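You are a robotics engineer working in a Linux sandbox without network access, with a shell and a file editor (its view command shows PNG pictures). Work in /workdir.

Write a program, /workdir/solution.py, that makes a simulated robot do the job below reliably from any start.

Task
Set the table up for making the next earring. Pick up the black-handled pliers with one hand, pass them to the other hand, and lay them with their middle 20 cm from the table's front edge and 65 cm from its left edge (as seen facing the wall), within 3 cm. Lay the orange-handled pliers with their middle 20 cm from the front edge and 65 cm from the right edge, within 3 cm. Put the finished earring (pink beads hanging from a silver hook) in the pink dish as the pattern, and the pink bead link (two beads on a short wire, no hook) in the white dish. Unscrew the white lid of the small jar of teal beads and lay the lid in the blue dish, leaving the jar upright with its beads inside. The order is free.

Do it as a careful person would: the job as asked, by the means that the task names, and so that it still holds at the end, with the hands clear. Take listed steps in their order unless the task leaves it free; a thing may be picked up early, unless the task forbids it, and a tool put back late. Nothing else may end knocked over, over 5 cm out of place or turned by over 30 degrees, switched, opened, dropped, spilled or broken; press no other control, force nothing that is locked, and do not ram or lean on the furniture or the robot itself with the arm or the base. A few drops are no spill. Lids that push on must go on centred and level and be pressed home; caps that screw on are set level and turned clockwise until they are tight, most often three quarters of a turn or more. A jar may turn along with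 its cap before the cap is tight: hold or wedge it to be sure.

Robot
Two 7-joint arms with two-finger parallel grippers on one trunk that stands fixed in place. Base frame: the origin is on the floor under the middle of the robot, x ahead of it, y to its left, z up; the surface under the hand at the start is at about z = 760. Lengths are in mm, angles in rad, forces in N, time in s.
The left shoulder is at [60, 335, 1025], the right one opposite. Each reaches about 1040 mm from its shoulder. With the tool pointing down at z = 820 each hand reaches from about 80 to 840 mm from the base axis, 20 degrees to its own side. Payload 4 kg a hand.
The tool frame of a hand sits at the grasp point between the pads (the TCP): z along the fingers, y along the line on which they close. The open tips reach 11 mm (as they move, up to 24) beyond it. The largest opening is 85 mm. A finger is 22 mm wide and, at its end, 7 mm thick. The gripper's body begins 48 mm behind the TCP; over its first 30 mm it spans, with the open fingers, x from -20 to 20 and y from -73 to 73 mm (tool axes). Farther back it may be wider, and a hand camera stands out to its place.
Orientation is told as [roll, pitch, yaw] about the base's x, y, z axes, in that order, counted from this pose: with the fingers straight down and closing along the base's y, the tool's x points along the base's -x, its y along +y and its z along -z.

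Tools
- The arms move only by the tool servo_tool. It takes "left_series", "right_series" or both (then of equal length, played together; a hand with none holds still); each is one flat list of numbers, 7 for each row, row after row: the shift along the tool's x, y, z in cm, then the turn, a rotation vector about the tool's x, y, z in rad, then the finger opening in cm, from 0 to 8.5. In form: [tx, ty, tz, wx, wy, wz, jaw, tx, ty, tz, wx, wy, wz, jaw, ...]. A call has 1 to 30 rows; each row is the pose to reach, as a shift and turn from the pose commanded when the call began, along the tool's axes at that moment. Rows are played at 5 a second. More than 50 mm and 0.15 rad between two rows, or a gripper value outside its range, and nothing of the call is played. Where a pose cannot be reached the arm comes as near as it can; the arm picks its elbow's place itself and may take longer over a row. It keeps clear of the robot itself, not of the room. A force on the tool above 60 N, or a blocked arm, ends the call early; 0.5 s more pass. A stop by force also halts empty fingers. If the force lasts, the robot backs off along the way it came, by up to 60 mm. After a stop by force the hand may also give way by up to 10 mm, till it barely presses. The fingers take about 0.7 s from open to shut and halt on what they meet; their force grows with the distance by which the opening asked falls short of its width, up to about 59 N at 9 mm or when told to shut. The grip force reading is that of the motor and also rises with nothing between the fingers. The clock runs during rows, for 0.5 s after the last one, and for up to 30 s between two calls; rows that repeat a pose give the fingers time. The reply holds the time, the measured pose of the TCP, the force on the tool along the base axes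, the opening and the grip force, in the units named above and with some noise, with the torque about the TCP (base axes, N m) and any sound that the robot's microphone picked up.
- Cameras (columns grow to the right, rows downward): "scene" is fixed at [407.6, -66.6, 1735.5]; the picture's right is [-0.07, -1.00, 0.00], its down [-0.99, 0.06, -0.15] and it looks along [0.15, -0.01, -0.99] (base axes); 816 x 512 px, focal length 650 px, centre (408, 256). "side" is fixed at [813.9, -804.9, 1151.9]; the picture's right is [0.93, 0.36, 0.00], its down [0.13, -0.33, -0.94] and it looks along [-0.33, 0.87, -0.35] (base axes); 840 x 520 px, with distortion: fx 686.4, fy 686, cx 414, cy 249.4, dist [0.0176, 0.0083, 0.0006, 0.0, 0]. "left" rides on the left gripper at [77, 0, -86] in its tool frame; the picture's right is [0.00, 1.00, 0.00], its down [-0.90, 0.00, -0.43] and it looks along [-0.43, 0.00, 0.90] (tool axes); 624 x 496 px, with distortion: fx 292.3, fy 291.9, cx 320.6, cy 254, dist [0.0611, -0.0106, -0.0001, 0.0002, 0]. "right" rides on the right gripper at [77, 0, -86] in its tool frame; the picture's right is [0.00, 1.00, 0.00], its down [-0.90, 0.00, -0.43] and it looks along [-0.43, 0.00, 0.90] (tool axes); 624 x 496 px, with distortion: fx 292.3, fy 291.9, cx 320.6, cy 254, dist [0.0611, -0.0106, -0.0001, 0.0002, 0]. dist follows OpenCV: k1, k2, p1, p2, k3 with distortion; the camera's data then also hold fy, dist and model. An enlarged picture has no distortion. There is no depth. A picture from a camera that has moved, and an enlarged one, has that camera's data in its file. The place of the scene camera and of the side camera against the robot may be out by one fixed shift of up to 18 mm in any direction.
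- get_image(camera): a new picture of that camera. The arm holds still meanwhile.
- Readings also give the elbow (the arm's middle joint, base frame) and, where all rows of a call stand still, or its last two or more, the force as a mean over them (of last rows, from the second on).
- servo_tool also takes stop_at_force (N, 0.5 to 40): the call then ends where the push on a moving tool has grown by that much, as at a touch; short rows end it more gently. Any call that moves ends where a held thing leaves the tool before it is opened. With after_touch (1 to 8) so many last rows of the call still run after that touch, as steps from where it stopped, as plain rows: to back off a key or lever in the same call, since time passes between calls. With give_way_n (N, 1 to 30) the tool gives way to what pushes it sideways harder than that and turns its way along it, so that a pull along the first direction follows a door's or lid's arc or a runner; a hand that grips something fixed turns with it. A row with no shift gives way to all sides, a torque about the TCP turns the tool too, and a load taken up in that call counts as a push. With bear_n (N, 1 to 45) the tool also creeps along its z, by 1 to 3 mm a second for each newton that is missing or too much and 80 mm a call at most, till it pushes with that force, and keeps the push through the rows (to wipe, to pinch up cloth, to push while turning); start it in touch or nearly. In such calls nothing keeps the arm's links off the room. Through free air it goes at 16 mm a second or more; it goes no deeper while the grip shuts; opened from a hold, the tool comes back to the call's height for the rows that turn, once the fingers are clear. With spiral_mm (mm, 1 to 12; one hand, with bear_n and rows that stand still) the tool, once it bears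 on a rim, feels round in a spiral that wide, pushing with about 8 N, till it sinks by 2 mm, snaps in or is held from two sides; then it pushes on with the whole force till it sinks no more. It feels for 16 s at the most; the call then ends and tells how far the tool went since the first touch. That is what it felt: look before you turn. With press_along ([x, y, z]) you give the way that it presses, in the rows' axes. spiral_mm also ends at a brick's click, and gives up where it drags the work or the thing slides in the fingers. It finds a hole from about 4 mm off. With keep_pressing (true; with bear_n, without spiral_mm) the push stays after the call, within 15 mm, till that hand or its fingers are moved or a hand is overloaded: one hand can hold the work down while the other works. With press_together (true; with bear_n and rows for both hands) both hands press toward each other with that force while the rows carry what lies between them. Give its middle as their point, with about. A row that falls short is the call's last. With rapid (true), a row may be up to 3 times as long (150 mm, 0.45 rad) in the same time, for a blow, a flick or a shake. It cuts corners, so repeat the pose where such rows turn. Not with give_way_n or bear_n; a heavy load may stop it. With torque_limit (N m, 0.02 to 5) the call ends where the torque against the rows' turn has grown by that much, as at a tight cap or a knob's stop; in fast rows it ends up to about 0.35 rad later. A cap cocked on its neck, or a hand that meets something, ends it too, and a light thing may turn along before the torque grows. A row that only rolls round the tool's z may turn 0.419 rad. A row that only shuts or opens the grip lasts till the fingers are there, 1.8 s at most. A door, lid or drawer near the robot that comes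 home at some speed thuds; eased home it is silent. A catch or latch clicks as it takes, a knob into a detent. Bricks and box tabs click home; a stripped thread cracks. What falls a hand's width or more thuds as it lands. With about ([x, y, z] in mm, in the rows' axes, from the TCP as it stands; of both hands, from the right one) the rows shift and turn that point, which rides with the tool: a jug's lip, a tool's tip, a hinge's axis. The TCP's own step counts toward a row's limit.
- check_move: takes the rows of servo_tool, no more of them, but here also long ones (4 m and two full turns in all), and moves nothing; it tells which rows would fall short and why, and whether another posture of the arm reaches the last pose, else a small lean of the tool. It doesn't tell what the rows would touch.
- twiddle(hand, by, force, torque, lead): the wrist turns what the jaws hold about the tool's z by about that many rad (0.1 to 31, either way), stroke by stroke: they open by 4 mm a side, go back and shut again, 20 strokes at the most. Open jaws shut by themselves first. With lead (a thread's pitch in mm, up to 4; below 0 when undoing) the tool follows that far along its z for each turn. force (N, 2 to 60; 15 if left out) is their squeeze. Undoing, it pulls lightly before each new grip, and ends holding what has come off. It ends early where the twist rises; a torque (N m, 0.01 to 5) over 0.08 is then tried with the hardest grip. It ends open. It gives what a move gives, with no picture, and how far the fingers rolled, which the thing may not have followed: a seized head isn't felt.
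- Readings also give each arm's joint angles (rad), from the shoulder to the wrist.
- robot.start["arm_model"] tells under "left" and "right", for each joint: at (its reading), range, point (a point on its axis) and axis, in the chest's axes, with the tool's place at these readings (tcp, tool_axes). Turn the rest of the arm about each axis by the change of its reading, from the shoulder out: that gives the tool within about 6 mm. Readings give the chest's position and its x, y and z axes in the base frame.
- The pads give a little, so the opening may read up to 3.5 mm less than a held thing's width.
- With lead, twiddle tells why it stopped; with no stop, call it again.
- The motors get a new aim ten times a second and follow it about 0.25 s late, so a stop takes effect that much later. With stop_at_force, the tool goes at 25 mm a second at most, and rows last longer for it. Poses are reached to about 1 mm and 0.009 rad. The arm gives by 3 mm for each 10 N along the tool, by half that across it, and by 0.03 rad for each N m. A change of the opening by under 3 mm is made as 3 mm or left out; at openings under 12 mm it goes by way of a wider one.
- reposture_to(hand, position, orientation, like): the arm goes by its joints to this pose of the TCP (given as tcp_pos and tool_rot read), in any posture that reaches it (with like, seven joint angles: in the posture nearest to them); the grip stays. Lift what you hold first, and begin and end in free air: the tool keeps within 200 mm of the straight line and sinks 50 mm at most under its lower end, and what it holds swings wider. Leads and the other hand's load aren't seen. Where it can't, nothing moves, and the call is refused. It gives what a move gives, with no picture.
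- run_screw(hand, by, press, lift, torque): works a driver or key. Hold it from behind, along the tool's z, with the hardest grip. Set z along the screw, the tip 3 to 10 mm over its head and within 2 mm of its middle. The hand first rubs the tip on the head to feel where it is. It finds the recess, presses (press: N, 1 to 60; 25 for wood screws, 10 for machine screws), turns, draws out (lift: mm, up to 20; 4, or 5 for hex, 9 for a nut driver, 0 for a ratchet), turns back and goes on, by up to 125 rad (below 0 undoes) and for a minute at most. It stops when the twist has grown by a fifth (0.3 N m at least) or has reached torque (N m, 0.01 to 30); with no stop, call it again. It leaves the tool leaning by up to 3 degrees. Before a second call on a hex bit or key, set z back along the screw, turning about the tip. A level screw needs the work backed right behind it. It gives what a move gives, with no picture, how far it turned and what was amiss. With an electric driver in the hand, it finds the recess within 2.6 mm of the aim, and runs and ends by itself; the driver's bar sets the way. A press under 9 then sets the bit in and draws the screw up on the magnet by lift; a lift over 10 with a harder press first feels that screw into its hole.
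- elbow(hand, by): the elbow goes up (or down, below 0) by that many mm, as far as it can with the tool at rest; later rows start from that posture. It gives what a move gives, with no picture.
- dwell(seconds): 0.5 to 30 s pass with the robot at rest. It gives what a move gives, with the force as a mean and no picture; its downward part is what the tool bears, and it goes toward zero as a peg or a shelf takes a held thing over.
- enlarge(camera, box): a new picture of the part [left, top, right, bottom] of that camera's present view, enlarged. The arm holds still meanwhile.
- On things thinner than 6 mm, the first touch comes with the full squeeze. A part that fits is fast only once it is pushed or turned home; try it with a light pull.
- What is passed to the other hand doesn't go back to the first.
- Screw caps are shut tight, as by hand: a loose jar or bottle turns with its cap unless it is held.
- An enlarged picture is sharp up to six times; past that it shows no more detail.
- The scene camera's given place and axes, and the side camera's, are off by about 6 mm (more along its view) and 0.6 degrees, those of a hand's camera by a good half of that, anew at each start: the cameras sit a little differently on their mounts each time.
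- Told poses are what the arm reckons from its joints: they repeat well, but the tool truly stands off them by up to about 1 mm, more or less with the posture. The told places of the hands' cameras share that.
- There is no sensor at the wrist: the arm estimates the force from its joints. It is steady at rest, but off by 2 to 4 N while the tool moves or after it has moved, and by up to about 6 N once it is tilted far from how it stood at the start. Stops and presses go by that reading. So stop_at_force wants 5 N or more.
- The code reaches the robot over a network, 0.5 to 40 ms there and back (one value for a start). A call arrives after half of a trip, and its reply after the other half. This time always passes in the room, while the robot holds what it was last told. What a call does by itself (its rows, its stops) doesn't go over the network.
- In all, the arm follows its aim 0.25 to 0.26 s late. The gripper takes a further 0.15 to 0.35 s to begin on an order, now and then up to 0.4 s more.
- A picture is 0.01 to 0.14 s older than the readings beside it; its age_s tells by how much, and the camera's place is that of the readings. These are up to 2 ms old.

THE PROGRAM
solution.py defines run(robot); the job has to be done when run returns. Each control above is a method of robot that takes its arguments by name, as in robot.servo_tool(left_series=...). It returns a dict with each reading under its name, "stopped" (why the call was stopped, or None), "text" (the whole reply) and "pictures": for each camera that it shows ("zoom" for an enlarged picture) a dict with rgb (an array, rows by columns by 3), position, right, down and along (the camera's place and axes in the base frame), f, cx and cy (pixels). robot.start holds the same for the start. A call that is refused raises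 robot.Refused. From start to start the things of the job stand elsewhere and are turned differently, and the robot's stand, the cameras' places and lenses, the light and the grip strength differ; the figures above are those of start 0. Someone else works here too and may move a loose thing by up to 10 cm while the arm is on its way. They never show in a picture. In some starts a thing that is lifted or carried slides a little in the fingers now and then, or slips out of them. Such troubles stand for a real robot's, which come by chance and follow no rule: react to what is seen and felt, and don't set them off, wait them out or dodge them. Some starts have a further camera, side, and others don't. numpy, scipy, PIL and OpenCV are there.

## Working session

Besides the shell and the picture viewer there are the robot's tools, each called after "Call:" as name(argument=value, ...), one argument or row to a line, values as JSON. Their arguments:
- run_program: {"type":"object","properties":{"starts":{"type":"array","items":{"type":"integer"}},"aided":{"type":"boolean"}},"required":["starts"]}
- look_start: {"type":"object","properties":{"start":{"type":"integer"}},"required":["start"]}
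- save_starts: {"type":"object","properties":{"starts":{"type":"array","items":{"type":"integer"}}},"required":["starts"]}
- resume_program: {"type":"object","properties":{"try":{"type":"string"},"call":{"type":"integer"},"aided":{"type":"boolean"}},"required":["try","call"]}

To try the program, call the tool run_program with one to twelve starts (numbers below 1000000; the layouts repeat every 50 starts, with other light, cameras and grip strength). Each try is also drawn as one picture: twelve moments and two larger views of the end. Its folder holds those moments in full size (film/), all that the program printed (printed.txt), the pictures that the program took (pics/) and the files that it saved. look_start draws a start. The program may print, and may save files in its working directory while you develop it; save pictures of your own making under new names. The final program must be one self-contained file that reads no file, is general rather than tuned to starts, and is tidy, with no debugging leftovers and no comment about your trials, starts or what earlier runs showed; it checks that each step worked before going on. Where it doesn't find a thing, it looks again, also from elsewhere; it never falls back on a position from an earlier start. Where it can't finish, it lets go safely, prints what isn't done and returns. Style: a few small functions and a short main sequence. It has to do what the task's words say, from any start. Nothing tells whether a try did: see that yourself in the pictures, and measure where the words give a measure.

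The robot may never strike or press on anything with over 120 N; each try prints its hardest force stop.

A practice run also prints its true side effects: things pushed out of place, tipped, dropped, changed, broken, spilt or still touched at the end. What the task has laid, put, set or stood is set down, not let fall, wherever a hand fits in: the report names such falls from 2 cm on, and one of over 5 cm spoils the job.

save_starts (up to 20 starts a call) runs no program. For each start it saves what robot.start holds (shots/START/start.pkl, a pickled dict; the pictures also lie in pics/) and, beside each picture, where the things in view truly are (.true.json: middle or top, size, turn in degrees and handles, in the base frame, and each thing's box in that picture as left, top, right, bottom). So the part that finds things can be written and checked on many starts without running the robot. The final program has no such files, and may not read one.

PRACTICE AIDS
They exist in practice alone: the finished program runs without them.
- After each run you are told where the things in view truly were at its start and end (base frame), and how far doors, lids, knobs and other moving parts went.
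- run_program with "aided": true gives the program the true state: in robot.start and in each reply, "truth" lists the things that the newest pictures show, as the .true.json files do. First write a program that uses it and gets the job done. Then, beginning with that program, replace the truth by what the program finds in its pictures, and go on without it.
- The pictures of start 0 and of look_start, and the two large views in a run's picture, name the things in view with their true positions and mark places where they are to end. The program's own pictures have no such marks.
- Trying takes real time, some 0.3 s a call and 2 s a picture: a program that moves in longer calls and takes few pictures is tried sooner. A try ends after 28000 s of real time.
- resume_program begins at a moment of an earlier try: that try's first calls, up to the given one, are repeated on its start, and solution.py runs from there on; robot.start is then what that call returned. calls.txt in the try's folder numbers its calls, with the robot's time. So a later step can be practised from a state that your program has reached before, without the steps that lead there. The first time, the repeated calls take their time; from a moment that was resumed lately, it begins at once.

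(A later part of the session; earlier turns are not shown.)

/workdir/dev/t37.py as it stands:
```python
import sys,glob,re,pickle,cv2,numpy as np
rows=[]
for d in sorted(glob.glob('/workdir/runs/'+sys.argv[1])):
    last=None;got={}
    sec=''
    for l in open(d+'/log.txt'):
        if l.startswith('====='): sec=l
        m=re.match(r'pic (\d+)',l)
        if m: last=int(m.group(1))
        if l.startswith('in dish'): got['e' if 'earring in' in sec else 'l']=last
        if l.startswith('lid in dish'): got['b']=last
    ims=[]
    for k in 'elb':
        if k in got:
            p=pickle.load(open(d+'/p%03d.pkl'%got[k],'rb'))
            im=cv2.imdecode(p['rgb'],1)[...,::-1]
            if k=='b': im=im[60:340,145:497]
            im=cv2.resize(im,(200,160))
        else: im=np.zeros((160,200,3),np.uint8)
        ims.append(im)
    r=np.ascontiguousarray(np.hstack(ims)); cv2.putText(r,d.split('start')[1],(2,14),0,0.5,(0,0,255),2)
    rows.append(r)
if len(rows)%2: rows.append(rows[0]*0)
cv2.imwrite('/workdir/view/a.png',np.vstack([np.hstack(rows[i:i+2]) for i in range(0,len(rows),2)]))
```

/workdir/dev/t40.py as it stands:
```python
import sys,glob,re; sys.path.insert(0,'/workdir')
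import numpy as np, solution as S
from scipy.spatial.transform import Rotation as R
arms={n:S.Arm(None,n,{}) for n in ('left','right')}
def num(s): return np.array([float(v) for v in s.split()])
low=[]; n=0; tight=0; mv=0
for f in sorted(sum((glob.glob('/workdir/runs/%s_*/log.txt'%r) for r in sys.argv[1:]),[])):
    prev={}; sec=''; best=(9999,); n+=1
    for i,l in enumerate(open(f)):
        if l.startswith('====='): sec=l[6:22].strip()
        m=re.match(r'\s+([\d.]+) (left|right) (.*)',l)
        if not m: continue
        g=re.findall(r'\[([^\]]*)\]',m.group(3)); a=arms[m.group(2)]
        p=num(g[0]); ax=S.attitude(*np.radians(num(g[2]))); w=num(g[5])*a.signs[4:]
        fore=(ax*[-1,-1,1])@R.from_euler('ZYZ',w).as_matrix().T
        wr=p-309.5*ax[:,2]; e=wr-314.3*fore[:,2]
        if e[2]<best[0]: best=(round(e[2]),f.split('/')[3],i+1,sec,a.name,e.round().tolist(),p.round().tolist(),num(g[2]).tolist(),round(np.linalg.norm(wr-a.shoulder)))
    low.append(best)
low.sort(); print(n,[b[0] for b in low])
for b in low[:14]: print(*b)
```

Call:
run_program(
  starts=[4041,4043,4045,4047,4007,4049,4012,4031,4002,4020,4026,4033],
)

```text
start 4041: the program ran to its end; ended at 471 s after 399 calls; force stops 0; side effects: none; picture: runs/044_start4041/film.png
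truly, at the start (base frame, mm): flat-nose pliers middle [789.0, 36.0, 765.0], turned -90.0 degrees; work table top [700.0, 100.0, 760.0], turned -90.0 degrees; round-nose pliers middle [649.0, -9.0, 766.0], turned -90.0 degrees; sorting dish middle [760.0, -160.0, 772.0], turned -90.0 degrees; bead link middle [744.0, 196.0, 763.0], turned 114.0 degrees; sorting dish middle [548.0, -291.0, 772.0], turned -55.0 degrees; teal bead jar middle [530.0, -140.0, 789.0], turned -90.0 degrees; sorting dish middle [523.0, 181.0, 772.0], turned 159.0 degrees; jar lid middle [530.0, -140.0, 815.0], turned -90.0 degrees; brass bangle middle [670.0, -320.0, 762.0], turned -90.0 degrees; sponge middle [630.0, -430.0, 776.0]; steel bangle middle [700.0, -235.0, 762.0], turned -90.0 degrees; ear hook middle [671.0, 150.0, 761.0], turned -5.0 degrees; ear hook middle [671.0, 119.0, 761.0], turned 9.0 degrees; ear hook middle [670.0, 145.0, 761.0], turned -92.0 degrees; ear hook middle [670.0, 119.0, 761.0], turned -166.0 degrees
truly, at the end (base frame, mm): flat-nose pliers middle [489.0, 194.0, 765.0], turned -113.0 degrees; work table top [700.0, 100.0, 760.0], turned -90.0 degrees; round-nose pliers middle [506.0, -2.0, 766.0], turned -115.0 degrees; sorting dish middle [760.0, -160.0, 772.0], turned -90.0 degrees; bead link middle [548.0, -291.0, 767.0], turned 30.0 degrees; sorting dish middle [548.0, -291.0, 772.0], turned -55.0 degrees; teal bead jar middle [530.0, -141.0, 789.0], turned -76.0 degrees; sorting dish middle [552.0, 154.0, 772.0], turned 155.0 degrees; kitchen scale tare button middle [574.0, 665.0, 779.0], slid to -0.0 (shut 0.0, open 2.0); sponge middle [630.0, -430.0, 776.0]; water jug middle [680.0, -575.0, 832.0], turned -70.0 degrees; kitchen scale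 middle [660.0, 720.0, 769.0], turned -90.0 degrees; brass bangle middle [670.0, -320.0, 762.0], turned -90.0 degrees; head pin middle [618.0, 314.0, 761.0], turned 160.0 degrees; head pin middle [622.0, 314.0, 761.0], turned 164.0 degrees; head pin middle [626.0, 313.0, 761.0], turned 169.0 degrees
truly, parts that move: kitchen scale tare button slides from 0 (shut) to 2 (open) mm: -0 at the start, -0 to -0 on the way, -0 at the end; round-nose pliers handle turns from 0 (shut) to 15 (open) degrees: -0 at the start, -0 to -0 on the way, -0 at the end; bead drop turns from -125 (shut) to 125 (open) degrees: -101.7 at the start, -125 to -101.7 on the way, -124.6 at the end; flat-nose pliers handle turns from 0 (shut) to 24 (open) degrees: -0 at the start, -0 to -0 on the way, -0 at the end; pin end turns from 0 (shut) to 85 (open) degrees: 0 at the start, 0 to 0 on the way, 0 at the end; pin end turns from 0 (shut) to 85 (open) degrees: 0 at the start, 0 to 0 on the way, 0 at the end; pin end turns from 0 (shut) to 85 (open) degrees: 0 at the start, 0 to 0 on the way, 0 at the end; pin end turns from 0 (shut) to 85 (open) degrees: 0 at the start, 0 to 0 on the way, 0 at the end
Interrupted: the fingers closed on nothing
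Interrupted: stopped in row 4 (right hand): the held thing left the tool; the commanded pose is now the measured one

start 4043: the program ran to its end; ended at 425 s after 333 calls; force stops 0; side effects: none; picture: runs/044_start4043/film.png
truly, at the start (base frame, mm): flat-nose pliers middle [689.0, 36.0, 765.0], turned -90.0 degrees; work table top [600.0, 100.0, 760.0], turned -90.0 degrees; round-nose pliers middle [564.0, -3.0, 766.0], turned -90.0 degrees; sorting dish middle [660.0, -160.0, 772.0], turned -90.0 degrees; bead link middle [644.0, 196.0, 763.0], turned 114.0 degrees; sorting dish middle [335.0, -140.0, 772.0], turned 117.0 degrees; teal bead jar middle [430.0, -140.0, 789.0], turned -90.0 degrees; sorting dish middle [402.0, 248.0, 772.0], turned -152.0 degrees; jar lid middle [430.0, -140.0, 815.0], turned -90.0 degrees; ear hook middle [543.0, 255.0, 761.0], turned -35.0 degrees; ear hook middle [555.0, 176.0, 761.0], turned -29.0 degrees; ear hook middle [583.0, 237.0, 761.0], turned -151.0 degrees; ear hook middle [587.0, 241.0, 761.0], turned -1.0 degrees; ear hook middle [571.0, 150.0, 761.0], turned -5.0 degrees; head pin middle [518.0, 314.0, 761.0], turned 160.0 degrees; head pin middle [526.0, 313.0, 761.0], turned 169.0 degrees
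truly, at the end (base frame, mm): flat-nose pliers middle [389.0, 184.0, 765.0], turned -99.0 degrees; work table top [600.0, 100.0, 760.0], turned -90.0 degrees; round-nose pliers middle [408.0, 2.0, 766.0], turned -73.0 degrees; sorting dish middle [660.0, -160.0, 772.0], turned -90.0 degrees; bead link middle [336.0, -142.0, 767.0], turned 60.0 degrees; sorting dish middle [335.0, -140.0, 772.0], turned 117.0 degrees; teal bead jar middle [429.0, -138.0, 789.0], turned -88.0 degrees; sorting dish middle [416.0, 270.0, 772.0], turned -152.0 degrees; water jug middle [580.0, -575.0, 832.0], turned -70.0 degrees; sponge middle [530.0, -430.0, 776.0]; brass bangle middle [570.0, -320.0, 762.0], turned -90.0 degrees; cleaner start key middle [736.0, -466.0, 802.0], slid to -0.0 (shut 0.0, open 2.0); head pin middle [518.0, 314.0, 761.0], turned 160.0 degrees; head pin middle [522.0, 314.0, 761.0], turned 164.0 degrees; head pin middle [526.0, 313.0, 761.0], turned 169.0 degrees; head pin middle [535.0, 316.0, 761.0], turned 178.0 degrees
truly, parts that move: round-nose pliers handle turns from 0 (shut) to 15 (open) degrees: -0 at the start, -0 to -0 on the way, -0 at the end; cleaner time key slides from 0 (shut) to 2 (open) mm: -0 at the start, -0 to -0 on the way, -0 at the end; cleaner start key slides from 0 (shut) to 2 (open) mm: -0 at the start, -0 to -0 on the way, -0 at the end; kitchen scale tare button slides from 0 (shut) to 2 (open) mm: -0 at the start, -0 to -0 on the way, -0 at the end; pin end turns from 0 (shut) to 85 (open) degrees: -0 at the start, -0 to -0 on the way, -0 at the end; flat-nose pliers handle turns from 0 (shut) to 24 (open) degrees: -0 at the start, -0 to -0 on the way, -0 at the end; bead drop turns from -125 (shut) to 125 (open) degrees: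 -101.7 at the start, -125 to -101.7 on the way, -124.7 at the end; phone side button slides from 0 (shut) to 1 (open) mm: -0 at the start, -0 to -0 on the way, -0 at the end

start 4045: the program ran to its end; ended at 392 s after 303 calls; force stops 0; side effects: none; picture: runs/044_start4045/film.png
truly, at the start (base frame, mm): flat-nose pliers middle [739.0, -14.0, 765.0], turned -90.0 degrees; work table top [650.0, 50.0, 760.0], turned -90.0 degrees; round-nose pliers middle [644.0, -54.0, 766.0], turned -90.0 degrees; bead earring middle [680.0, -135.0, 761.0], turned -52.0 degrees; sorting dish middle [710.0, -210.0, 772.0], turned -90.0 degrees; bead link middle [694.0, 146.0, 763.0], turned 114.0 degrees; sorting dish middle [600.0, -200.0, 772.0], turned -90.0 degrees; teal bead jar middle [480.0, -190.0, 789.0], turned -90.0 degrees; sorting dish middle [468.0, 275.0, 772.0], turned 77.0 degrees; jar lid middle [480.0, -190.0, 815.0], turned -90.0 degrees; steel bangle middle [650.0, -285.0, 762.0], turned -90.0 degrees; brass bangle middle [620.0, -370.0, 762.0], turned -90.0 degrees; ear hook middle [605.0, 126.0, 761.0], turned -29.0 degrees; ear hook middle [620.0, 95.0, 761.0], turned -92.0 degrees; ear hook middle [620.0, 69.0, 761.0], turned -166.0 degrees; bead drop middle [667.0, -130.0, 763.0], turned to -101.7 degrees (shut -125.0, open 125.0)
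truly, at the end (base frame, mm): flat-nose pliers middle [454.0, 160.0, 765.0], turned 66.0 degrees; work table top [650.0, 50.0, 760.0], turned -90.0 degrees; round-nose pliers middle [458.0, -51.0, 766.0], turned -74.0 degrees; bead earring middle [718.0, -206.0, 765.0], turned -17.0 degrees; sorting dish middle [710.0, -210.0, 772.0], turned -90.0 degrees; bead link middle [601.0, -199.0, 767.0], turned 46.0 degrees; sorting dish middle [600.0, -200.0, 772.0], turned -90.0 degrees; teal bead jar middle [479.0, -187.0, 789.0], turned -90.0 degrees; sorting dish middle [468.0, 274.0, 772.0], turned 78.0 degrees; kitchen scale tare button middle [524.0, 615.0, 779.0], slid to -0.0 (shut 0.0, open 2.0); sponge middle [580.0, -480.0, 776.0]; water jug middle [630.0, -625.0, 832.0], turned -70.0 degrees; kitchen scale middle [610.0, 670.0, 769.0], turned -90.0 degrees; brass bangle middle [620.0, -370.0, 762.0], turned -90.0 degrees; steel bangle middle [650.0, -285.0, 762.0], turned -90.0 degrees; jar lid middle [467.0, 271.0, 770.0], turned -40.0 degrees
truly, parts that move: bead drop turns from -125 (shut) to 125 (open) degrees: -101.7 at the start, -125 to -101.7 on the way, -124.8 at the end; kitchen scale tare button slides from 0 (shut) to 2 (open) mm: -0 at the start, -0 to -0 on the way, -0 at the end; round-nose pliers handle turns from 0 (shut) to 15 (open) degrees: -0 at the start, -0 to -0 on the way, -0 at the end; cleaner start key slides from 0 (shut) to 2 (open) mm: -0 at the start, -0 to -0 on the way, -0 at the end; flat-nose pliers handle turns from 0 (shut) to 24 (open) degrees: -0 at the start, -0 to -0 on the way, -0 at the end; pin end turns from 0 (shut) to 85 (open) degrees: -0 at the start, -0 to -0 on the way, -0 at the end; pin end turns from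 0 (shut) to 85 (open) degrees: 0 at the start, 0 to 0 on the way, 0 at the end; top left findings cabinet drawer slides from 0 (shut) to 117 (open) mm: 0 at the start, 0 to 0 on the way, 0 at the end

start 4047: the program ran to its end; ended at 398 s after 303 calls; force stops 0; side effects: none; picture: runs/044_start4047/film.png
truly, at the start (base frame, mm): flat-nose pliers middle [739.0, -14.0, 765.0], turned -90.0 degrees; work table top [650.0, 50.0, 760.0], turned -90.0 degrees; round-nose pliers middle [591.0, -31.0, 766.0], turned -90.0 degrees; sorting dish middle [607.0, -168.0, 772.0], turned 48.0 degrees; bead link middle [694.0, 146.0, 763.0], turned 114.0 degrees; sorting dish middle [380.0, -265.0, 772.0], turned 154.0 degrees; teal bead jar middle [480.0, -190.0, 789.0], turned -90.0 degrees; sorting dish middle [509.0, 241.0, 772.0], turned -163.0 degrees; jar lid middle [480.0, -190.0, 815.0], turned -90.0 degrees; steel bangle middle [650.0, -285.0, 762.0], turned -90.0 degrees; brass bangle middle [620.0, -370.0, 762.0], turned -90.0 degrees; round-nose pliers handle middle [565.0, -35.0, 766.0], turned to -0.0 degrees (shut 0.0, open 15.0); ear hook middle [593.0, 205.0, 761.0], turned -35.0 degrees; ear hook middle [605.0, 126.0, 761.0], turned -29.0 degrees; ear hook middle [633.0, 187.0, 761.0], turned -151.0 degrees; ear hook middle [637.0, 191.0, 761.0], turned -1.0 degrees
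truly, at the end (base frame, mm): flat-nose pliers middle [449.0, 162.0, 765.0], turned 66.0 degrees; work table top [650.0, 50.0, 760.0], turned -90.0 degrees; round-nose pliers middle [458.0, -57.0, 766.0], turned -133.0 degrees; sorting dish middle [607.0, -168.0, 772.0], turned 48.0 degrees; bead link middle [381.0, -265.0, 767.0], turned 29.0 degrees; sorting dish middle [380.0, -265.0, 772.0], turned 154.0 degrees; teal bead jar middle [480.0, -188.0, 789.0], turned -90.0 degrees; sorting dish middle [509.0, 239.0, 772.0], turned -163.0 degrees; kitchen scale tare button middle [524.0, 615.0, 779.0], slid to -0.0 (shut 0.0, open 2.0); sponge middle [580.0, -480.0, 776.0]; water jug middle [630.0, -625.0, 832.0], turned -70.0 degrees; kitchen scale middle [610.0, 670.0, 769.0], turned -90.0 degrees; brass bangle middle [620.0, -370.0, 762.0], turned -90.0 degrees; steel bangle middle [650.0, -285.0, 762.0], turned -90.0 degrees; cleaner time key middle [786.0, -444.0, 802.0], slid to -0.0 (shut 0.0, open 2.0); cleaner start key middle [786.0, -516.0, 802.0], slid to -0.0 (shut 0.0, open 2.0)
truly, parts that move: round-nose pliers handle turns from 0 (shut) to 15 (open) degrees: -0 at the start, -0 to -0 on the way, -0 at the end; kitchen scale tare button slides from 0 (shut) to 2 (open) mm: -0 at the start, -0 to -0 on the way, -0 at the end; cleaner time key slides from 0 (shut) to 2 (open) mm: -0 at the start, -0 to -0 on the way, -0 at the end; cleaner start key slides from 0 (shut) to 2 (open) mm: -0 at the start, -0 to -0 on the way, -0 at the end; flat-nose pliers handle turns from 0 (shut) to 24 (open) degrees: -0 at the start, -0 to -0 on the way, -0 at the end; pin end turns from 0 (shut) to 85 (open) degrees: -0 at the start, -0 to -0 on the way, -0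 at the end; bead drop turns from -125 (shut) to 125 (open) degrees: -101.7 at the start, -125 to -101.7 on the way, -124.6 at the end; resin lamp key slides from 0 (shut) to 2 (open) mm: -0 at the start, -0 to -0 on the way, -0 at the end

start 4007: the program ran to its end; ended at 441 s after 366 calls; force stops 0; side effects: none; picture: runs/044_start4007/film.png
truly, at the start (base frame, mm): flat-nose pliers middle [739.0, 86.0, 765.0], turned -90.0 degrees; work table top [650.0, 150.0, 760.0], turned -90.0 degrees; round-nose pliers middle [662.0, 32.0, 766.0], turned -90.0 degrees; bead earring middle [910.0, 265.0, 761.0], turned -48.0 degrees; sorting dish middle [710.0, -110.0, 772.0], turned -90.0 degrees; bead link middle [694.0, 246.0, 763.0], turned 114.0 degrees; sorting dish middle [438.0, -184.0, 772.0], turned 7.0 degrees; teal bead jar middle [480.0, -90.0, 789.0], turned -90.0 degrees; sorting dish middle [453.0, 181.0, 772.0], turned -7.0 degrees; jar lid middle [480.0, -90.0, 815.0], turned -90.0 degrees; steel bangle middle [650.0, -185.0, 762.0], turned -90.0 degrees; brass bangle middle [620.0, -270.0, 762.0], turned -90.0 degrees; ear hook middle [621.0, 200.0, 761.0], turned -5.0 degrees; ear hook middle [620.0, 195.0, 761.0], turned -92.0 degrees; ear hook middle [621.0, 169.0, 761.0], turned 9.0 degrees; ear hook middle [620.0, 169.0, 761.0], turned -166.0 degrees
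truly, at the end (base frame, mm): flat-nose pliers middle [432.0, 252.0, 765.0], turned -144.0 degrees; work table top [650.0, 150.0, 760.0], turned -90.0 degrees; round-nose pliers middle [455.0, 48.0, 766.0], turned -84.0 degrees; bead earring middle [719.0, -110.0, 765.0], turned -41.0 degrees; sorting dish middle [710.0, -110.0, 772.0], turned -90.0 degrees; bead link middle [437.0, -185.0, 767.0], turned 44.0 degrees; sorting dish middle [438.0, -184.0, 772.0], turned 7.0 degrees; teal bead jar middle [481.0, -90.0, 789.0], turned -74.0 degrees; sorting dish middle [452.0, 180.0, 772.0], turned -7.0 degrees; water jug middle [630.0, -525.0, 832.0], turned -70.0 degrees; kitchen scale tare button middle [524.0, 715.0, 779.0], slid to -0.0 (shut 0.0, open 2.0); sponge middle [580.0, -380.0, 776.0]; kitchen scale middle [610.0, 770.0, 769.0], turned -90.0 degrees; head pin middle [601.0, 365.0, 761.0], turned -165.0 degrees; head pin middle [605.0, 366.0, 761.0], turned -161.0 degrees; brass bangle middle [620.0, -270.0, 762.0], turned -90.0 degrees
truly, parts that move: kitchen scale tare button slides from 0 (shut) to 2 (open) mm: -0 at the start, -0 to -0 on the way, -0 at the end; round-nose pliers handle turns from 0 (shut) to 15 (open) degrees: -0 at the start, -0 to -0 on the way, -0 at the end; cleaner start key slides from 0 (shut) to 2 (open) mm: -0 at the start, -0 to -0 on the way, -0 at the end; flat-nose pliers handle turns from 0 (shut) to 24 (open) degrees: -0 at the start, -0 to -0 on the way, -0 at the end; bead drop turns from -125 (shut) to 125 (open) degrees: -101.7 at the start, -125 to -101.7 on the way, -124 at the end; pin end turns from 0 (shut) to 85 (open) degrees: 0 at the start, 0 to 0 on the way, 0 at the end; pin end turns from 0 (shut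) to 85 (open) degrees: 0 at the start, 0 to 0 on the way, 0 at the end; pin end turns from 0 (shut) to 85 (open) degrees: 0 at the start, 0 to 0 on the way, 0 at the end
Interrupted: the fingers closed on nothing

start 4049: the program ran to its end; ended at 457 s after 349 calls; force stops 0; side effects: none; picture: runs/044_start4049/film.png
truly, at the start (base frame, mm): flat-nose pliers middle [789.0, 36.0, 765.0], turned -90.0 degrees; work table top [700.0, 100.0, 760.0], turned -90.0 degrees; round-nose pliers middle [674.0, -16.0, 766.0], turned -90.0 degrees; sorting dish middle [760.0, -160.0, 772.0], turned -90.0 degrees; bead link middle [744.0, 196.0, 763.0], turned 114.0 degrees; sorting dish middle [431.0, -164.0, 772.0], turned -14.0 degrees; teal bead jar middle [530.0, -140.0, 789.0], turned -90.0 degrees; sorting dish middle [414.0, 141.0, 772.0], turned 30.0 degrees; jar lid middle [530.0, -140.0, 815.0], turned -90.0 degrees; ear hook middle [655.0, 176.0, 761.0], turned -29.0 degrees; ear hook middle [671.0, 150.0, 761.0], turned -5.0 degrees; ear hook middle [643.0, 255.0, 761.0], turned -35.0 degrees; round-nose pliers handle middle [648.0, -20.0, 766.0], turned to -0.0 degrees (shut 0.0, open 15.0); head pin middle [618.0, 314.0, 761.0], turned 160.0 degrees; head pin middle [622.0, 314.0, 761.0], turned 164.0 degrees; head pin middle [626.0, 313.0, 761.0], turned 169.0 degrees
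truly, at the end (base frame, mm): flat-nose pliers middle [506.0, 188.0, 765.0], turned -69.0 degrees; work table top [700.0, 100.0, 760.0], turned -90.0 degrees; round-nose pliers middle [504.0, -5.0, 766.0], turned -146.0 degrees; sorting dish middle [760.0, -160.0, 772.0], turned -90.0 degrees; bead link middle [431.0, -166.0, 767.0], turned 29.0 degrees; sorting dish middle [431.0, -164.0, 772.0], turned -14.0 degrees; teal bead jar middle [530.0, -137.0, 789.0], turned -75.0 degrees; sorting dish middle [414.0, 140.0, 772.0], turned 29.0 degrees; kitchen scale tare button middle [574.0, 665.0, 779.0], slid to -0.0 (shut 0.0, open 2.0); sponge middle [630.0, -430.0, 776.0]; water jug middle [680.0, -575.0, 832.0], turned -70.0 degrees; kitchen scale middle [660.0, 720.0, 769.0], turned -90.0 degrees; brass bangle middle [670.0, -320.0, 762.0], turned -90.0 degrees; head pin middle [618.0, 314.0, 761.0], turned 160.0 degrees; head pin middle [622.0, 314.0, 761.0], turned 164.0 degrees; head pin middle [626.0, 313.0, 761.0], turned 169.0 degrees
truly, parts that move: round-nose pliers handle turns from 0 (shut) to 15 (open) degrees: -0 at the start, -0 to -0 on the way, -0 at the end; kitchen scale tare button slides from 0 (shut) to 2 (open) mm: -0 at the start, -0 to -0 on the way, -0 at the end; cleaner start key slides from 0 (shut) to 2 (open) mm: -0 at the start, -0 to -0 on the way, -0 at the end; flat-nose pliers handle turns from 0 (shut) to 24 (open) degrees: -0 at the start, -0 to -0 on the way, -0 at the end; bead drop turns from -125 (shut) to 125 (open) degrees: -101.7 at the start, -125 to -101.7 on the way, -124.8 at the end; pin end turns from 0 (shut) to 85 (open) degrees: 0 at the start, 0 to 0 on the way, 0 at the end
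Interrupted: row 1 steps farther than a row can; nothing moved
Interrupted: something is in the way

start 4012: the program ran to its end; ended at 398 s after 297 calls; force stops 0; side effects: none; picture: runs/044_start4012/film.png
truly, at the start (base frame, mm): flat-nose pliers middle [789.0, -14.0, 765.0], turned -90.0 degrees; work table top [700.0, 50.0, 760.0], turned -90.0 degrees; round-nose pliers middle [644.0, -42.0, 766.0], turned -90.0 degrees; sorting dish middle [760.0, -210.0, 772.0], turned -90.0 degrees; bead link middle [744.0, 146.0, 763.0], turned 114.0 degrees; sorting dish middle [473.0, -290.0, 772.0], turned 64.0 degrees; teal bead jar middle [530.0, -190.0, 789.0], turned -90.0 degrees; sorting dish middle [387.0, 133.0, 772.0], turned -70.0 degrees; jar lid middle [530.0, -190.0, 815.0], turned -90.0 degrees; bead drop middle [594.0, 55.0, 763.0], turned to -101.7 degrees (shut -125.0, open 125.0); round-nose pliers handle middle [618.0, -46.0, 766.0], turned to -0.0 degrees (shut 0.0, open 15.0)
truly, at the end (base frame, mm): flat-nose pliers middle [510.0, 160.0, 765.0], turned 66.0 degrees; work table top [700.0, 50.0, 760.0], turned -90.0 degrees; round-nose pliers middle [501.0, -44.0, 766.0], turned 22.0 degrees; bead earring middle [753.0, -215.0, 765.0], turned 167.0 degrees; sorting dish middle [760.0, -210.0, 772.0], turned -90.0 degrees; bead link middle [476.0, -289.0, 767.0], turned 23.0 degrees; sorting dish middle [473.0, -290.0, 772.0], turned 64.0 degrees; teal bead jar middle [528.0, -185.0, 789.0], turned -75.0 degrees; sorting dish middle [387.0, 133.0, 772.0], turned -70.0 degrees; kitchen scale tare button middle [574.0, 615.0, 779.0], slid to -0.0 (shut 0.0, open 2.0); sponge middle [630.0, -480.0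, 776.0]; water jug middle [680.0, -625.0, 832.0], turned -70.0 degrees; kitchen scale middle [660.0, 670.0, 769.0], turned -90.0 degrees; brass bangle middle [670.0, -370.0, 762.0], turned -90.0 degrees; steel bangle middle [700.0, -285.0, 762.0], turned -90.0 degrees
truly, parts that move: bead drop turns from -125 (shut) to 125 (open) degrees: -101.7 at the start, -125 to -101.7 on the way, -124.2 at the end; round-nose pliers handle turns from 0 (shut) to 15 (open) degrees: -0 at the start, -0 to -0 on the way, -0 at the end; kitchen scale tare button slides from 0 (shut) to 2 (open) mm: -0 at the start, -0 to -0 on the way, -0 at the end; cleaner start key slides from 0 (shut) to 2 (open) mm: -0 at the start, -0 to -0 on the way, -0 at the end; cleaner time key slides from 0 (shut) to 2 (open) mm: -0 at the start, -0 to -0 on the way, -0 at the end; flat-nose pliers handle turns from 0 (shut) to 24 (open) degrees: -0 at the start, -0 to -0 on the way, -0 at the end; hook eye turns from 0 (shut) to 70 (open) degrees: -0 at the start, -0 to -0 on the way, -0 at the end; hook eye turns from 0 (shut) to 70 (open) degrees: -0 at the start, -0 to -0 on the way, -0 at the end

start 4031: the program ran to its end; ended at 396 s after 296 calls; force stops 0; side effects: none; picture: runs/044_start4031/film.png
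truly, at the start (base frame, mm): flat-nose pliers middle [839.0, -14.0, 765.0], turned -90.0 degrees; work table top [750.0, 50.0, 760.0], turned -90.0 degrees; round-nose pliers middle [751.0, -39.0, 766.0], turned -90.0 degrees; sorting dish middle [810.0, -210.0, 772.0], turned -90.0 degrees; bead link middle [794.0, 146.0, 763.0], turned 114.0 degrees; sorting dish middle [545.0, -370.0, 772.0], turned 19.0 degrees; teal bead jar middle [580.0, -190.0, 789.0], turned -90.0 degrees; sorting dish middle [473.0, 87.0, 772.0], turned 43.0 degrees; jar lid middle [580.0, -190.0, 815.0], turned -90.0 degrees; brass bangle middle [720.0, -370.0, 762.0], turned -90.0 degrees; steel bangle middle [750.0, -285.0, 762.0], turned -90.0 degrees; sponge middle [680.0, -480.0, 776.0]; round-nose pliers handle middle [725.0, -43.0, 766.0], turned to -0.0 degrees (shut 0.0, open 15.0); ear hook middle [721.0, 100.0, 761.0], turned -5.0 degrees; ear hook middle [721.0, 69.0, 761.0], turned 9.0 degrees; ear hook middle [720.0, 69.0, 761.0], turned -166.0 degrees
truly, at the end (base frame, mm): flat-nose pliers middle [556.0, 159.0, 765.0], turned 51.0 degrees; work table top [750.0, 50.0, 760.0], turned -90.0 degrees; round-nose pliers middle [556.0, -52.0, 766.0], turned -118.0 degrees; sorting dish middle [810.0, -210.0, 772.0], turned -90.0 degrees; bead link middle [548.0, -367.0, 767.0], turned 55.0 degrees; sorting dish middle [545.0, -370.0, 772.0], turned 19.0 degrees; teal bead jar middle [579.0, -189.0, 789.0], turned -89.0 degrees; sorting dish middle [473.0, 86.0, 772.0], turned 43.0 degrees; kitchen scale tare button middle [624.0, 615.0, 779.0], slid to -0.0 (shut 0.0, open 2.0); sponge middle [680.0, -480.0, 776.0]; water jug middle [730.0, -625.0, 832.0], turned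 -70.0 degrees; kitchen scale middle [710.0, 670.0, 769.0], turned -90.0 degrees; brass bangle middle [720.0, -370.0, 762.0], turned -90.0 degrees
truly, parts that move: round-nose pliers handle turns from 0 (shut) to 15 (open) degrees: -0 at the start, -0 to -0 on the way, -0 at the end; kitchen scale tare button slides from 0 (shut) to 2 (open) mm: -0 at the start, -0 to -0 on the way, -0 at the end; cleaner start key slides from 0 (shut) to 2 (open) mm: -0 at the start, -0 to -0 on the way, -0 at the end; bead drop turns from -125 (shut) to 125 (open) degrees: -101.7 at the start, -125 to -101.7 on the way, -123.3 at the end; flat-nose pliers handle turns from 0 (shut) to 24 (open) degrees: -0 at the start, -0 to -0 on the way, -0 at the end; pin end turns from 0 (shut) to 85 (open) degrees: -0 at the start, -0 to -0 on the way, 0 at the end

start 4002: the program ran to its end; ended at 390 s after 300 calls; force stops 0; side effects: none; picture: runs/044_start4002/film.png
truly, at the start (base frame, mm): flat-nose pliers middle [739.0, -14.0, 765.0], turned -90.0 degrees; work table top [650.0, 50.0, 760.0], turned -90.0 degrees; round-nose pliers middle [557.0, -52.0, 766.0], turned -90.0 degrees; bead earring middle [879.0, -59.0, 761.0], turned -133.0 degrees; sorting dish middle [512.0, -313.0, 772.0], turned 108.0 degrees; bead link middle [694.0, 146.0, 763.0], turned 114.0 degrees; sorting dish middle [632.0, -64.0, 772.0], turned 172.0 degrees; teal bead jar middle [480.0, -190.0, 789.0], turned -90.0 degrees; sorting dish middle [524.0, 77.0, 772.0], turned 8.0 degrees; jar lid middle [480.0, -190.0, 815.0], turned -90.0 degrees; ear hook middle [605.0, 126.0, 761.0], turned -29.0 degrees; ear hook middle [593.0, 205.0, 761.0], turned -35.0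 degrees; ear hook middle [620.0, 95.0, 761.0], turned -92.0 degrees; ear hook middle [620.0, 69.0, 761.0], turned -166.0 degrees; round-nose pliers handle middle [532.0, -55.0, 766.0], turned to -0.0 degrees (shut 0.0, open 15.0); steel bangle middle [650.0, -285.0, 762.0], turned -90.0 degrees
truly, at the end (base frame, mm): flat-nose pliers middle [459.0, 141.0, 765.0], turned -54.0 degrees; work table top [650.0, 50.0, 760.0], turned -90.0 degrees; round-nose pliers middle [456.0, -52.0, 766.0], turned -88.0 degrees; bead earring middle [518.0, -323.0, 765.0], turned -90.0 degrees; sorting dish middle [512.0, -313.0, 772.0], turned 108.0 degrees; bead link middle [632.0, -65.0, 767.0], turned 44.0 degrees; sorting dish middle [632.0, -64.0, 772.0], turned 172.0 degrees; teal bead jar middle [478.0, -188.0, 789.0], turned -90.0 degrees; sorting dish middle [525.0, 78.0, 772.0], turned 9.0 degrees; kitchen scale tare button middle [524.0, 615.0, 779.0], slid to -0.0 (shut 0.0, open 2.0); sponge middle [580.0, -480.0, 776.0]; water jug middle [630.0, -625.0, 832.0], turned -70.0 degrees; bead drop middle [514.0, -311.0, 767.0], turned to -123.5 degrees (shut -125.0, open 125.0); kitchen scale middle [610.0, 670.0, 769.0], turned -90.0 degrees; brass bangle middle [620.0, -370.0, 762.0], turned -90.0 degrees; steel bangle middle [650.0, -285.0, 762.0], turned -90.0 degrees
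truly, parts that move: round-nose pliers handle turns from 0 (shut) to 15 (open) degrees: -0 at the start, -0 to -0 on the way, -0 at the end; kitchen scale tare button slides from 0 (shut) to 2 (open) mm: -0 at the start, -0 to -0 on the way, -0 at the end; cleaner start key slides from 0 (shut) to 2 (open) mm: -0 at the start, -0 to -0 on the way, -0 at the end; flat-nose pliers handle turns from 0 (shut) to 24 (open) degrees: -0 at the start, -0 to -0 on the way, -0 at the end; pin end turns from 0 (shut) to 85 (open) degrees: -0 at the start, -0 to -0 on the way, -0 at the end; bead drop turns from -125 (shut) to 125 (open) degrees: -101.7 at the start, -125 to -101.7 on the way, -123.5 at the end; phone side button slides from 0 (shut) to 1 (open) mm: -0 at the start, -0 to -0 on the way, -0 at the end

start 4020: the program ran to its end; ended at 384 s after 298 calls; force stops 0; side effects: none; picture: runs/044_start4020/film.png
truly, at the start (base frame, mm): flat-nose pliers middle [739.0, 36.0, 765.0], turned -90.0 degrees; work table top [650.0, 100.0, 760.0], turned -90.0 degrees; round-nose pliers middle [615.0, 27.0, 766.0], turned -90.0 degrees; sorting dish middle [556.0, -224.0, 772.0], turned 9.0 degrees; bead link middle [694.0, 196.0, 763.0], turned 114.0 degrees; sorting dish middle [396.0, -144.0, 772.0], turned -104.0 degrees; teal bead jar middle [480.0, -140.0, 789.0], turned -90.0 degrees; sorting dish middle [518.0, -12.0, 772.0], turned 102.0 degrees; jar lid middle [480.0, -140.0, 815.0], turned -90.0 degrees; round-nose pliers handle middle [589.0, 23.0, 766.0], turned to -0.0 degrees (shut 0.0, open 15.0); steel bangle middle [650.0, -235.0, 762.0], turned -90.0 degrees; brass bangle middle [620.0, -320.0, 762.0], turned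 -90.0 degrees; sponge middle [580.0, -430.0, 776.0]
truly, at the end (base frame, mm): flat-nose pliers middle [451.0, 209.0, 765.0], turned 81.0 degrees; work table top [650.0, 100.0, 760.0], turned -90.0 degrees; round-nose pliers middle [446.0, 1.0, 766.0], turned -99.0 degrees; sorting dish middle [556.0, -224.0, 772.0], turned 9.0 degrees; bead link middle [394.0, -146.0, 767.0], turned 43.0 degrees; sorting dish middle [396.0, -144.0, 772.0], turned -104.0 degrees; teal bead jar middle [477.0, -137.0, 789.0], turned -89.0 degrees; sorting dish middle [518.0, -11.0, 772.0], turned 102.0 degrees; kitchen scale tare button middle [524.0, 665.0, 779.0], slid to -0.0 (shut 0.0, open 2.0); water jug middle [630.0, -575.0, 832.0], turned -70.0 degrees; sponge middle [580.0, -430.0, 776.0]; kitchen scale middle [610.0, 720.0, 769.0], turned -90.0 degrees; brass bangle middle [620.0, -320.0, 762.0], turned -90.0 degrees; bead drop middle [558.0, -227.0, 767.0], turned to -124.8 degrees (shut -125.0, open 125.0); steel bangle middle [650.0, -235.0, 762.0], turned -90.0 degrees; teardrop pendant mould middle [750.0, 630.0, 764.0], turned -90.0 degrees
truly, parts that move: round-nose pliers handle turns from 0 (shut) to 15 (open) degrees: -0 at the start, -0 to -0 on the way, -0 at the end; kitchen scale tare button slides from 0 (shut) to 2 (open) mm: -0 at the start, -0 to -0 on the way, -0 at the end; cleaner start key slides from 0 (shut) to 2 (open) mm: -0 at the start, -0 to -0 on the way, -0 at the end; bead drop turns from -125 (shut) to 125 (open) degrees: -101.7 at the start, -125 to -101.6 on the way, -124.8 at the end; flat-nose pliers handle turns from 0 (shut) to 24 (open) degrees: -0 at the start, -0 to -0 on the way, -0 at the end

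start 4026: the program ran to its end; ended at 361 s after 300 calls; force stops 0; side effects: none; picture: runs/044_start4026/film.png
truly, at the start (base frame, mm): flat-nose pliers middle [839.0, 36.0, 765.0], turned -90.0 degrees; work table top [750.0, 100.0, 760.0], turned -90.0 degrees; round-nose pliers middle [719.0, 23.0, 766.0], turned -90.0 degrees; sorting dish middle [810.0, -160.0, 772.0], turned -90.0 degrees; bead link middle [794.0, 196.0, 763.0], turned 114.0 degrees; sorting dish middle [700.0, -109.0, 772.0], turned 85.0 degrees; teal bead jar middle [580.0, -140.0, 789.0], turned -90.0 degrees; sorting dish middle [579.0, 0.0, 772.0], turned -141.0 degrees; jar lid middle [580.0, -140.0, 815.0], turned -90.0 degrees; sponge middle [680.0, -430.0, 776.0]; brass bangle middle [720.0, -320.0, 762.0], turned -90.0 degrees; steel bangle middle [750.0, -235.0, 762.0], turned -90.0 degrees; ear hook middle [693.0, 255.0, 761.0], turned -35.0 degrees; head pin middle [668.0, 314.0, 761.0], turned 160.0 degrees; round-nose pliers handle middle [693.0, 19.0, 766.0], turned to -0.0 degrees (shut 0.0, open 15.0); head pin middle [672.0, 314.0, 761.0], turned 164.0 degrees
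truly, at the end (base frame, mm): flat-nose pliers middle [553.0, 209.0, 765.0], turned 66.0 degrees; work table top [750.0, 100.0, 760.0], turned -90.0 degrees; round-nose pliers middle [547.0, -7.0, 766.0], turned -100.0 degrees; sorting dish middle [810.0, -160.0, 772.0], turned -90.0 degrees; bead link middle [699.0, -108.0, 767.0], turned 37.0 degrees; sorting dish middle [700.0, -109.0, 772.0], turned 85.0 degrees; teal bead jar middle [585.0, -144.0, 789.0], turned -89.0 degrees; sorting dish middle [615.0, 10.0, 772.0], turned -143.0 degrees; sponge middle [680.0, -430.0, 776.0]; water jug middle [730.0, -575.0, 832.0], turned -70.0 degrees; brass bangle middle [720.0, -320.0, 762.0], turned -90.0 degrees; head pin middle [668.0, 314.0, 761.0], turned 160.0 degrees; head pin middle [672.0, 314.0, 761.0], turned 164.0 degrees
truly, parts that move: round-nose pliers handle turns from 0 (shut) to 15 (open) degrees: -0 at the start, -0 to -0 on the way, -0 at the end; kitchen scale tare button slides from 0 (shut) to 2 (open) mm: -0 at the start, -0 to -0 on the way, -0 at the end; cleaner start key slides from 0 (shut) to 2 (open) mm: -0 at the start, -0 to -0 on the way, -0 at the end; cleaner time key slides from 0 (shut) to 2 (open) mm: -0 at the start, -0 to -0 on the way, -0 at the end; bead drop turns from -125 (shut) to 125 (open) degrees: -101.7 at the start, -101.7 to -0.9 on the way, -0.9 at the end; pin end turns from 0 (shut) to 85 (open) degrees: 0 at the start, 0 to 0 on the way, 0 at the end; pin end turns from 0 (shut) to 85 (open) degrees: 0 at the start, 0 to 0 on the way, 0 at the end; pin end turns from 0 (shut) to 85 (open) degrees: 0 at the start, 0 to 0 on the way, 0 at the end

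start 4033: the program ran to its end; ended at 379 s after 292 calls; force stops 0; side effects: none; picture: runs/044_start4033/film.png
truly, at the start (base frame, mm): flat-nose pliers middle [839.0, 86.0, 765.0], turned -90.0 degrees; work table top [750.0, 150.0, 760.0], turned -90.0 degrees; round-nose pliers middle [710.0, 52.0, 766.0], turned -90.0 degrees; sorting dish middle [810.0, -110.0, 772.0], turned -90.0 degrees; bead link middle [794.0, 246.0, 763.0], turned 114.0 degrees; sorting dish middle [700.0, -100.0, 772.0], turned -90.0 degrees; teal bead jar middle [580.0, -90.0, 789.0], turned -90.0 degrees; sorting dish middle [463.0, 162.0, 772.0], turned -92.0 degrees; jar lid middle [580.0, -90.0, 815.0], turned -90.0 degrees; brass bangle middle [720.0, -270.0, 762.0], turned -90.0 degrees; sponge middle [680.0, -380.0, 776.0]; steel bangle middle [750.0, -185.0, 762.0], turned -90.0 degrees; bead drop middle [627.0, 259.0, 763.0], turned to -101.7 degrees (shut -125.0, open 125.0); round-nose pliers handle middle [684.0, 48.0, 766.0], turned to -0.0 degrees (shut 0.0, open 15.0); ear hook middle [721.0, 200.0, 761.0], turned -5.0 degrees; ear hook middle [720.0, 195.0, 761.0], turned -92.0 degrees
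truly, at the end (base frame, mm): flat-nose pliers middle [554.0, 260.0, 765.0], turned 67.0 degrees; work table top [750.0, 150.0, 760.0], turned -90.0 degrees; round-nose pliers middle [554.0, 55.0, 766.0], turned -40.0 degrees; sorting dish middle [808.0, -106.0, 772.0], turned -91.0 degrees; bead link middle [699.0, -100.0, 767.0], turned 57.0 degrees; sorting dish middle [700.0, -100.0, 772.0], turned -90.0 degrees; teal bead jar middle [582.0, -91.0, 789.0], turned -89.0 degrees; sorting dish middle [463.0, 160.0, 772.0], turned -92.0 degrees; kitchen scale tare button middle [624.0, 715.0, 779.0], slid to -0.0 (shut 0.0, open 2.0); water jug middle [730.0, -525.0, 832.0], turned -70.0 degrees; sponge middle [680.0, -380.0, 776.0]; kitchen scale middle [710.0, 770.0, 769.0], turned -90.0 degrees; brass bangle middle [720.0, -270.0, 762.0], turned -90.0 degrees
truly, parts that move: bead drop turns from -125 (shut) to 125 (open) degrees: -101.7 at the start, -125 to -94.9 on the way, -94.9 at the end; round-nose pliers handle turns from 0 (shut) to 15 (open) degrees: -0 at the start, -0 to -0 on the way, -0 at the end; kitchen scale tare button slides from 0 (shut) to 2 (open) mm: -0 at the start, -0 to -0 on the way, -0 at the end; cleaner start key slides from 0 (shut) to 2 (open) mm: -0 at the start, -0 to -0 on the way, -0 at the end; flat-nose pliers handle turns from 0 (shut) to 24 (open) degrees: -0 at the start, -0 to -0 on the way, -0 at the end; pin end turns from 0 (shut) to 85 (open) degrees: 0 at the start, 0 to 0 on the way, 0 at the end; cleaner time key slides from 0 (shut) to 2 (open) mm: -0 at the start, -0 to -0 on the way, -0 at the end
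```

```bash
cd /workdir/dev; python t37.py "044*"; python t40.py 044; cd ..; grep -n "TROUBLE\|^elbow\|unwound" runs/044_*/log.txt | cut -c1-220; grep -n -B8 -A6 "row 1 steps" runs/044_start4049/log.txt | cut -c1-240
```

```text
12 [970, 1020, 1048, 1060, 1077, 1082, 1083, 1094, 1136, 1143, 1156, 1156]
970 044_start4043 233 unscrew the lid right [270.0, -693.0, 970.0] [447.0, -280.0, 870.0] [97.0, 43.0, -0.0] 447
1020 044_start4007 296 unscrew the lid left [408.0, 566.0, 1020.0] [480.0, 59.0, 871.0] [-90.0, 43.0, -0.0] 431
1048 044_start4045 262 unscrew the lid right [280.0, -684.0, 1048.0] [481.0, -202.0, 795.0] [89.0, 55.0, 1.0] 442
1060 044_start4049 345 put the bead lin right [346.0, -635.0, 1060.0] [437.0, -247.0, 870.0] [93.0, 20.0, 0.0] 406
1077 044_start4031 214 unscrew the lid right [273.0, -690.0, 1077.0] [567.0, -330.0, 869.0] [85.0, 43.0, -0.0] 535
1082 044_start4047 217 unscrew the lid right [213.0, -717.0, 1082.0] [480.0, -329.0, 869.0] [88.0, 43.0, -0.0] 466
1083 044_start4002 52 put the earring right [473.0, -367.0, 1083.0] [879.0, -47.0, 785.0] [39.0, 43.0, -0.0] 674
1094 044_start4041 375 unscrew the lid right [351.0, -632.0, 1094.0] [530.0, -154.0, 797.0] [90.0, 56.0, 1.0] 485
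1136 044_start4026 151 lay the orange p left [459.0, 254.0, 1136.0] [730.0, -10.0, 785.0] [-81.0, 17.0, -0.0] 706
1143 044_start4033 100 put the bead lin left [452.0, 222.0, 1143.0] [802.0, 249.0, 786.0] [23.0, 8.0, 0.0] 713
1156 044_start4012 185 pass and lay the right [377.0, -83.0, 1156.0] [453.0, -640.0, 1287.0] [-55.0, 82.0, -18.0] 430
1156 044_start4020 138 lay the orange p right [453.0, -368.0, 1156.0] [626.0, -8.0, 786.0] [106.0, 43.0, 0.0] 636
runs/044_start4002/log.txt:214:unwound 240.7 [-0.75  0.17 -0.45  1.8  -2.63 -0.36  2.  ] [-0.69  0.17 -0.37  1.8   0.46  0.35 -1.09] None
runs/044_start4002/log.txt:266:unwound 342.6 [-0.33  0.1  -0.28  1.88 -2.67 -0.33  1.79] [-0.26  0.09 -0.2   1.89  0.44  0.32 -1.33] None
runs/044_start4007/log.txt:82:elbow 58.5 [ 429.   470.1 1171.1] [-0.35  1.22 -0.33  0.79 -0.74  0.87  1.6 ] None
runs/044_start4007/log.txt:174:TROUBLE the fingers closed on nothing
runs/044_start4007/log.txt:293:unwound 293.2 [-0.61  1.1  -1.83  1.67 -1.72 -0.59  1.91] [-0.63  1.05 -1.78  1.67  1.35  0.52 -1.2 ] None
runs/044_start4007/log.txt:301:elbow 305.2 [ 373.2  544.9 1206.1] [-0.58  1.14 -1.3   1.89  0.72  0.55  0.72] None
runs/044_start4012/log.txt:186:unwound 223.7 [ 0.72  1.23  2.43  1.94  1.84 -0.78 -2.69] [ 0.76  1.2   2.4   1.94 -1.27  0.72  0.43] None
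runs/044_start4012/log.txt:211:unwound 261.1 [ 0.37  0.13  0.85  1.88 -2.8  -0.37  2.19] [ 0.38  0.13  0.86  1.88  0.32  0.37 -0.93] None
runs/044_start4020/log.txt:214:unwound 246.0 [-0.86  0.19 -0.59  1.8  -2.58 -0.38  1.96] [-0.86  0.19 -0.59  1.8   0.55  0.38 -1.17] None
runs/044_start4026/log.txt:272:unwound 314.2 [-1.22  0.32 -1.09  1.8  -2.31 -0.36  1.74] [-1.18  0.29 -1.01  1.8   0.73  0.33 -1.31] None
runs/044_start4031/log.txt:212:unwound 254.6 [-0.56  0.14 -0.24  1.83 -2.67 -0.34  2.04] [-0.56  0.14 -0.24  1.83  0.47  0.33 -1.11] None
runs/044_start4031/log.txt:219:elbow 265.2 [ 286.1 -593.  1262.9] [-0.84  0.98 -0.8   1.51 -0.11  0.98  1.81] None
runs/044_start4033/log.txt:259:unwound 310.9 [ 1.78 -0.18  2.1   1.89 -2.62 -0.35  2.07] [ 1.77 -0.18  2.09  1.89  0.54  0.35 -1.09] None
runs/044_start4033/log.txt:273:unwound 345.0 [-0.07  0.08  0.01  1.9  -2.7  -0.33  1.82] [-0.07  0.08  0.    1.9   0.44  0.32 -1.33] None
runs/044_start4041/log.txt:94:TROUBLE the fingers closed on nothing
runs/044_start4041/log.txt:256:TROUBLE stopped in row 4 (right hand): the held thing left the tool; the commanded pose is now the measured one
runs/044_start4043/log.txt:238:elbow 259.4 [ 236.9 -690.  1152.9] [-1.09  1.28 -1.44  1.83  0.6   1.03  1.26] None
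runs/044_start4043/log.txt:315:unwound 394.3 [-1.19  1.05 -1.96  1.78 -1.57 -0.74  1.26] [-1.21  1.02 -1.92  1.78  1.52  0.69 -1.86] None
runs/044_start4045/log.txt:214:unwound 238.7 [-1.31  0.79 -1.72  1.79 -1.76 -0.59  1.33] [-1.32  0.74 -1.67  1.79  1.32  0.53 -1.77] None
runs/044_start4045/log.txt:264:elbow 327.3 [ 307.  -539.9 1293.1] [-0.68  0.89 -0.61  1.86 -0.62  0.85  2.28] None
runs/044_start4045/log.txt:268:unwound 345.2 [-1.02  0.28 -1.17  1.84 -2.32 -0.38  1.47] [-0.99  0.26 -1.11  1.85  0.75  0.36 -1.61] None
runs/044_start4047/log.txt:214:unwound 245.0 [-1.18  0.29 -1.02  1.8  -2.34 -0.35  1.75] [-1.15  0.27 -0.97  1.8   0.72  0.33 -1.32] None
runs/044_start4047/log.txt:222:elbow 256.3 [ 227.2 -626.9 1272. ] [ 2.04 -0.96  2.15  1.81  0.05  0.91  1.79] None
runs/044_start4047/log.txt:267:unwound 349.5 [ 1.73 -0.31  1.59  1.95 -2.27 -0.41  1.45] [ 1.73 -0.29  1.61  1.94  0.8   0.38 -1.62] None
runs/044_start4049/log.txt:44:TROUBLE row 1 steps farther than a row can; nothing moved
runs/044_start4049/log.txt:63:TROUBLE something is in the way
runs/044_start4049/log.txt:223:elbow 258.3 [ 291.  -583.2 1270.1] [ 2.26 -0.96  2.24  1.67 -0.03  0.94  1.81] None
runs/044_start4049/log.txt:353:elbow 441.0 [ 280.  -607.2 1251.9] [ 2.21 -1.01  1.67  2.03  0.85  0.99  0.74] None
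36-detour 1
37-    38.1 left [259.6  90.5 879.6] [ -0.4   1.  -80.4] [-134.   20.    0.] F [0.2 0.2 0.6] T [-0.19 -0.11 -0.1 ] jaw 85.1 0.1 [-1.08  2.05 -3.06]  
38-check left left hand would fall short: row 1 (row 1: joint 6, 7 at its end (1 is at the shoulder); short by 41.0 mm and 0.0 rad; another posture of the arm reaches the last pose)
39-check left left hand would fall short: row 1, 2 (row 1: joint 6, 7 at its end (1 is at the shoulder); short by 26.0 mm and 0.0 rad; another posture of the arm reaches the last pose)
40-check left left hand would fall short: row 1, 2, 3, 4, 5, 6, 7, 8, 9, 10, 17 (row 1: joint 6, 7 at its end (1 is at the shoulder); short by 2.0 mm and 0.122 rad; another posture of the arm reaches the last pose)
41-detour 2
42-    39.0 left [259.5  91.6 888.3] [ -0.1   1.1 -71.7] [-134.   21.    1.] F [-0.4 -0.5  0. ] T [ 0.02 -0.12  0.03] jaw 85.1 0.0 [-1.06  2.05 -3.06]  
43-    39.8 left [259.2  93.5 898. ] [  15.  -190.8  -32. ] [-134.   21.    1.] F [-0.3  0.9  0.4] T [-0.11 -0.19  0.05] jaw 85.1 0.1 [-1.03  2.06 -3.06]  
44:TROUBLE row 1 steps farther than a row can; nothing moved
45-    44.8 left [ 428.9  569.9 1042.1] [-1.1 -0.1  2.1] [69. 25. -0.] F [ 0.1 -1.9 -0.6] T [ 0.1  -0.12  0.04] jaw 85.1 0.0 [ 0.05  0.85 -0.68]  
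46-    45.5 left [ 429.8  570.2 1039.9] [-0.2  0.2 -0.1] [69. 26. -0.] F [ 0.9 -0.7 -0.2] T [-0.06  0.01  0.11] jaw 85.1 0.0 [ 0.05  0.84 -0.7 ]  
47-pic 12
48-    51.6 left [839.6  82.2 868.3] [-1.2 -0.8 -1.7] [-18.  31.  -0.] F [1.1 1.1 1.3] T [-0.25  0.12 -0.14] jaw 85.1 0.1 [-0.27  0.69  0.15]  
49-pic 13
50-glance left [944.  50.] []
```

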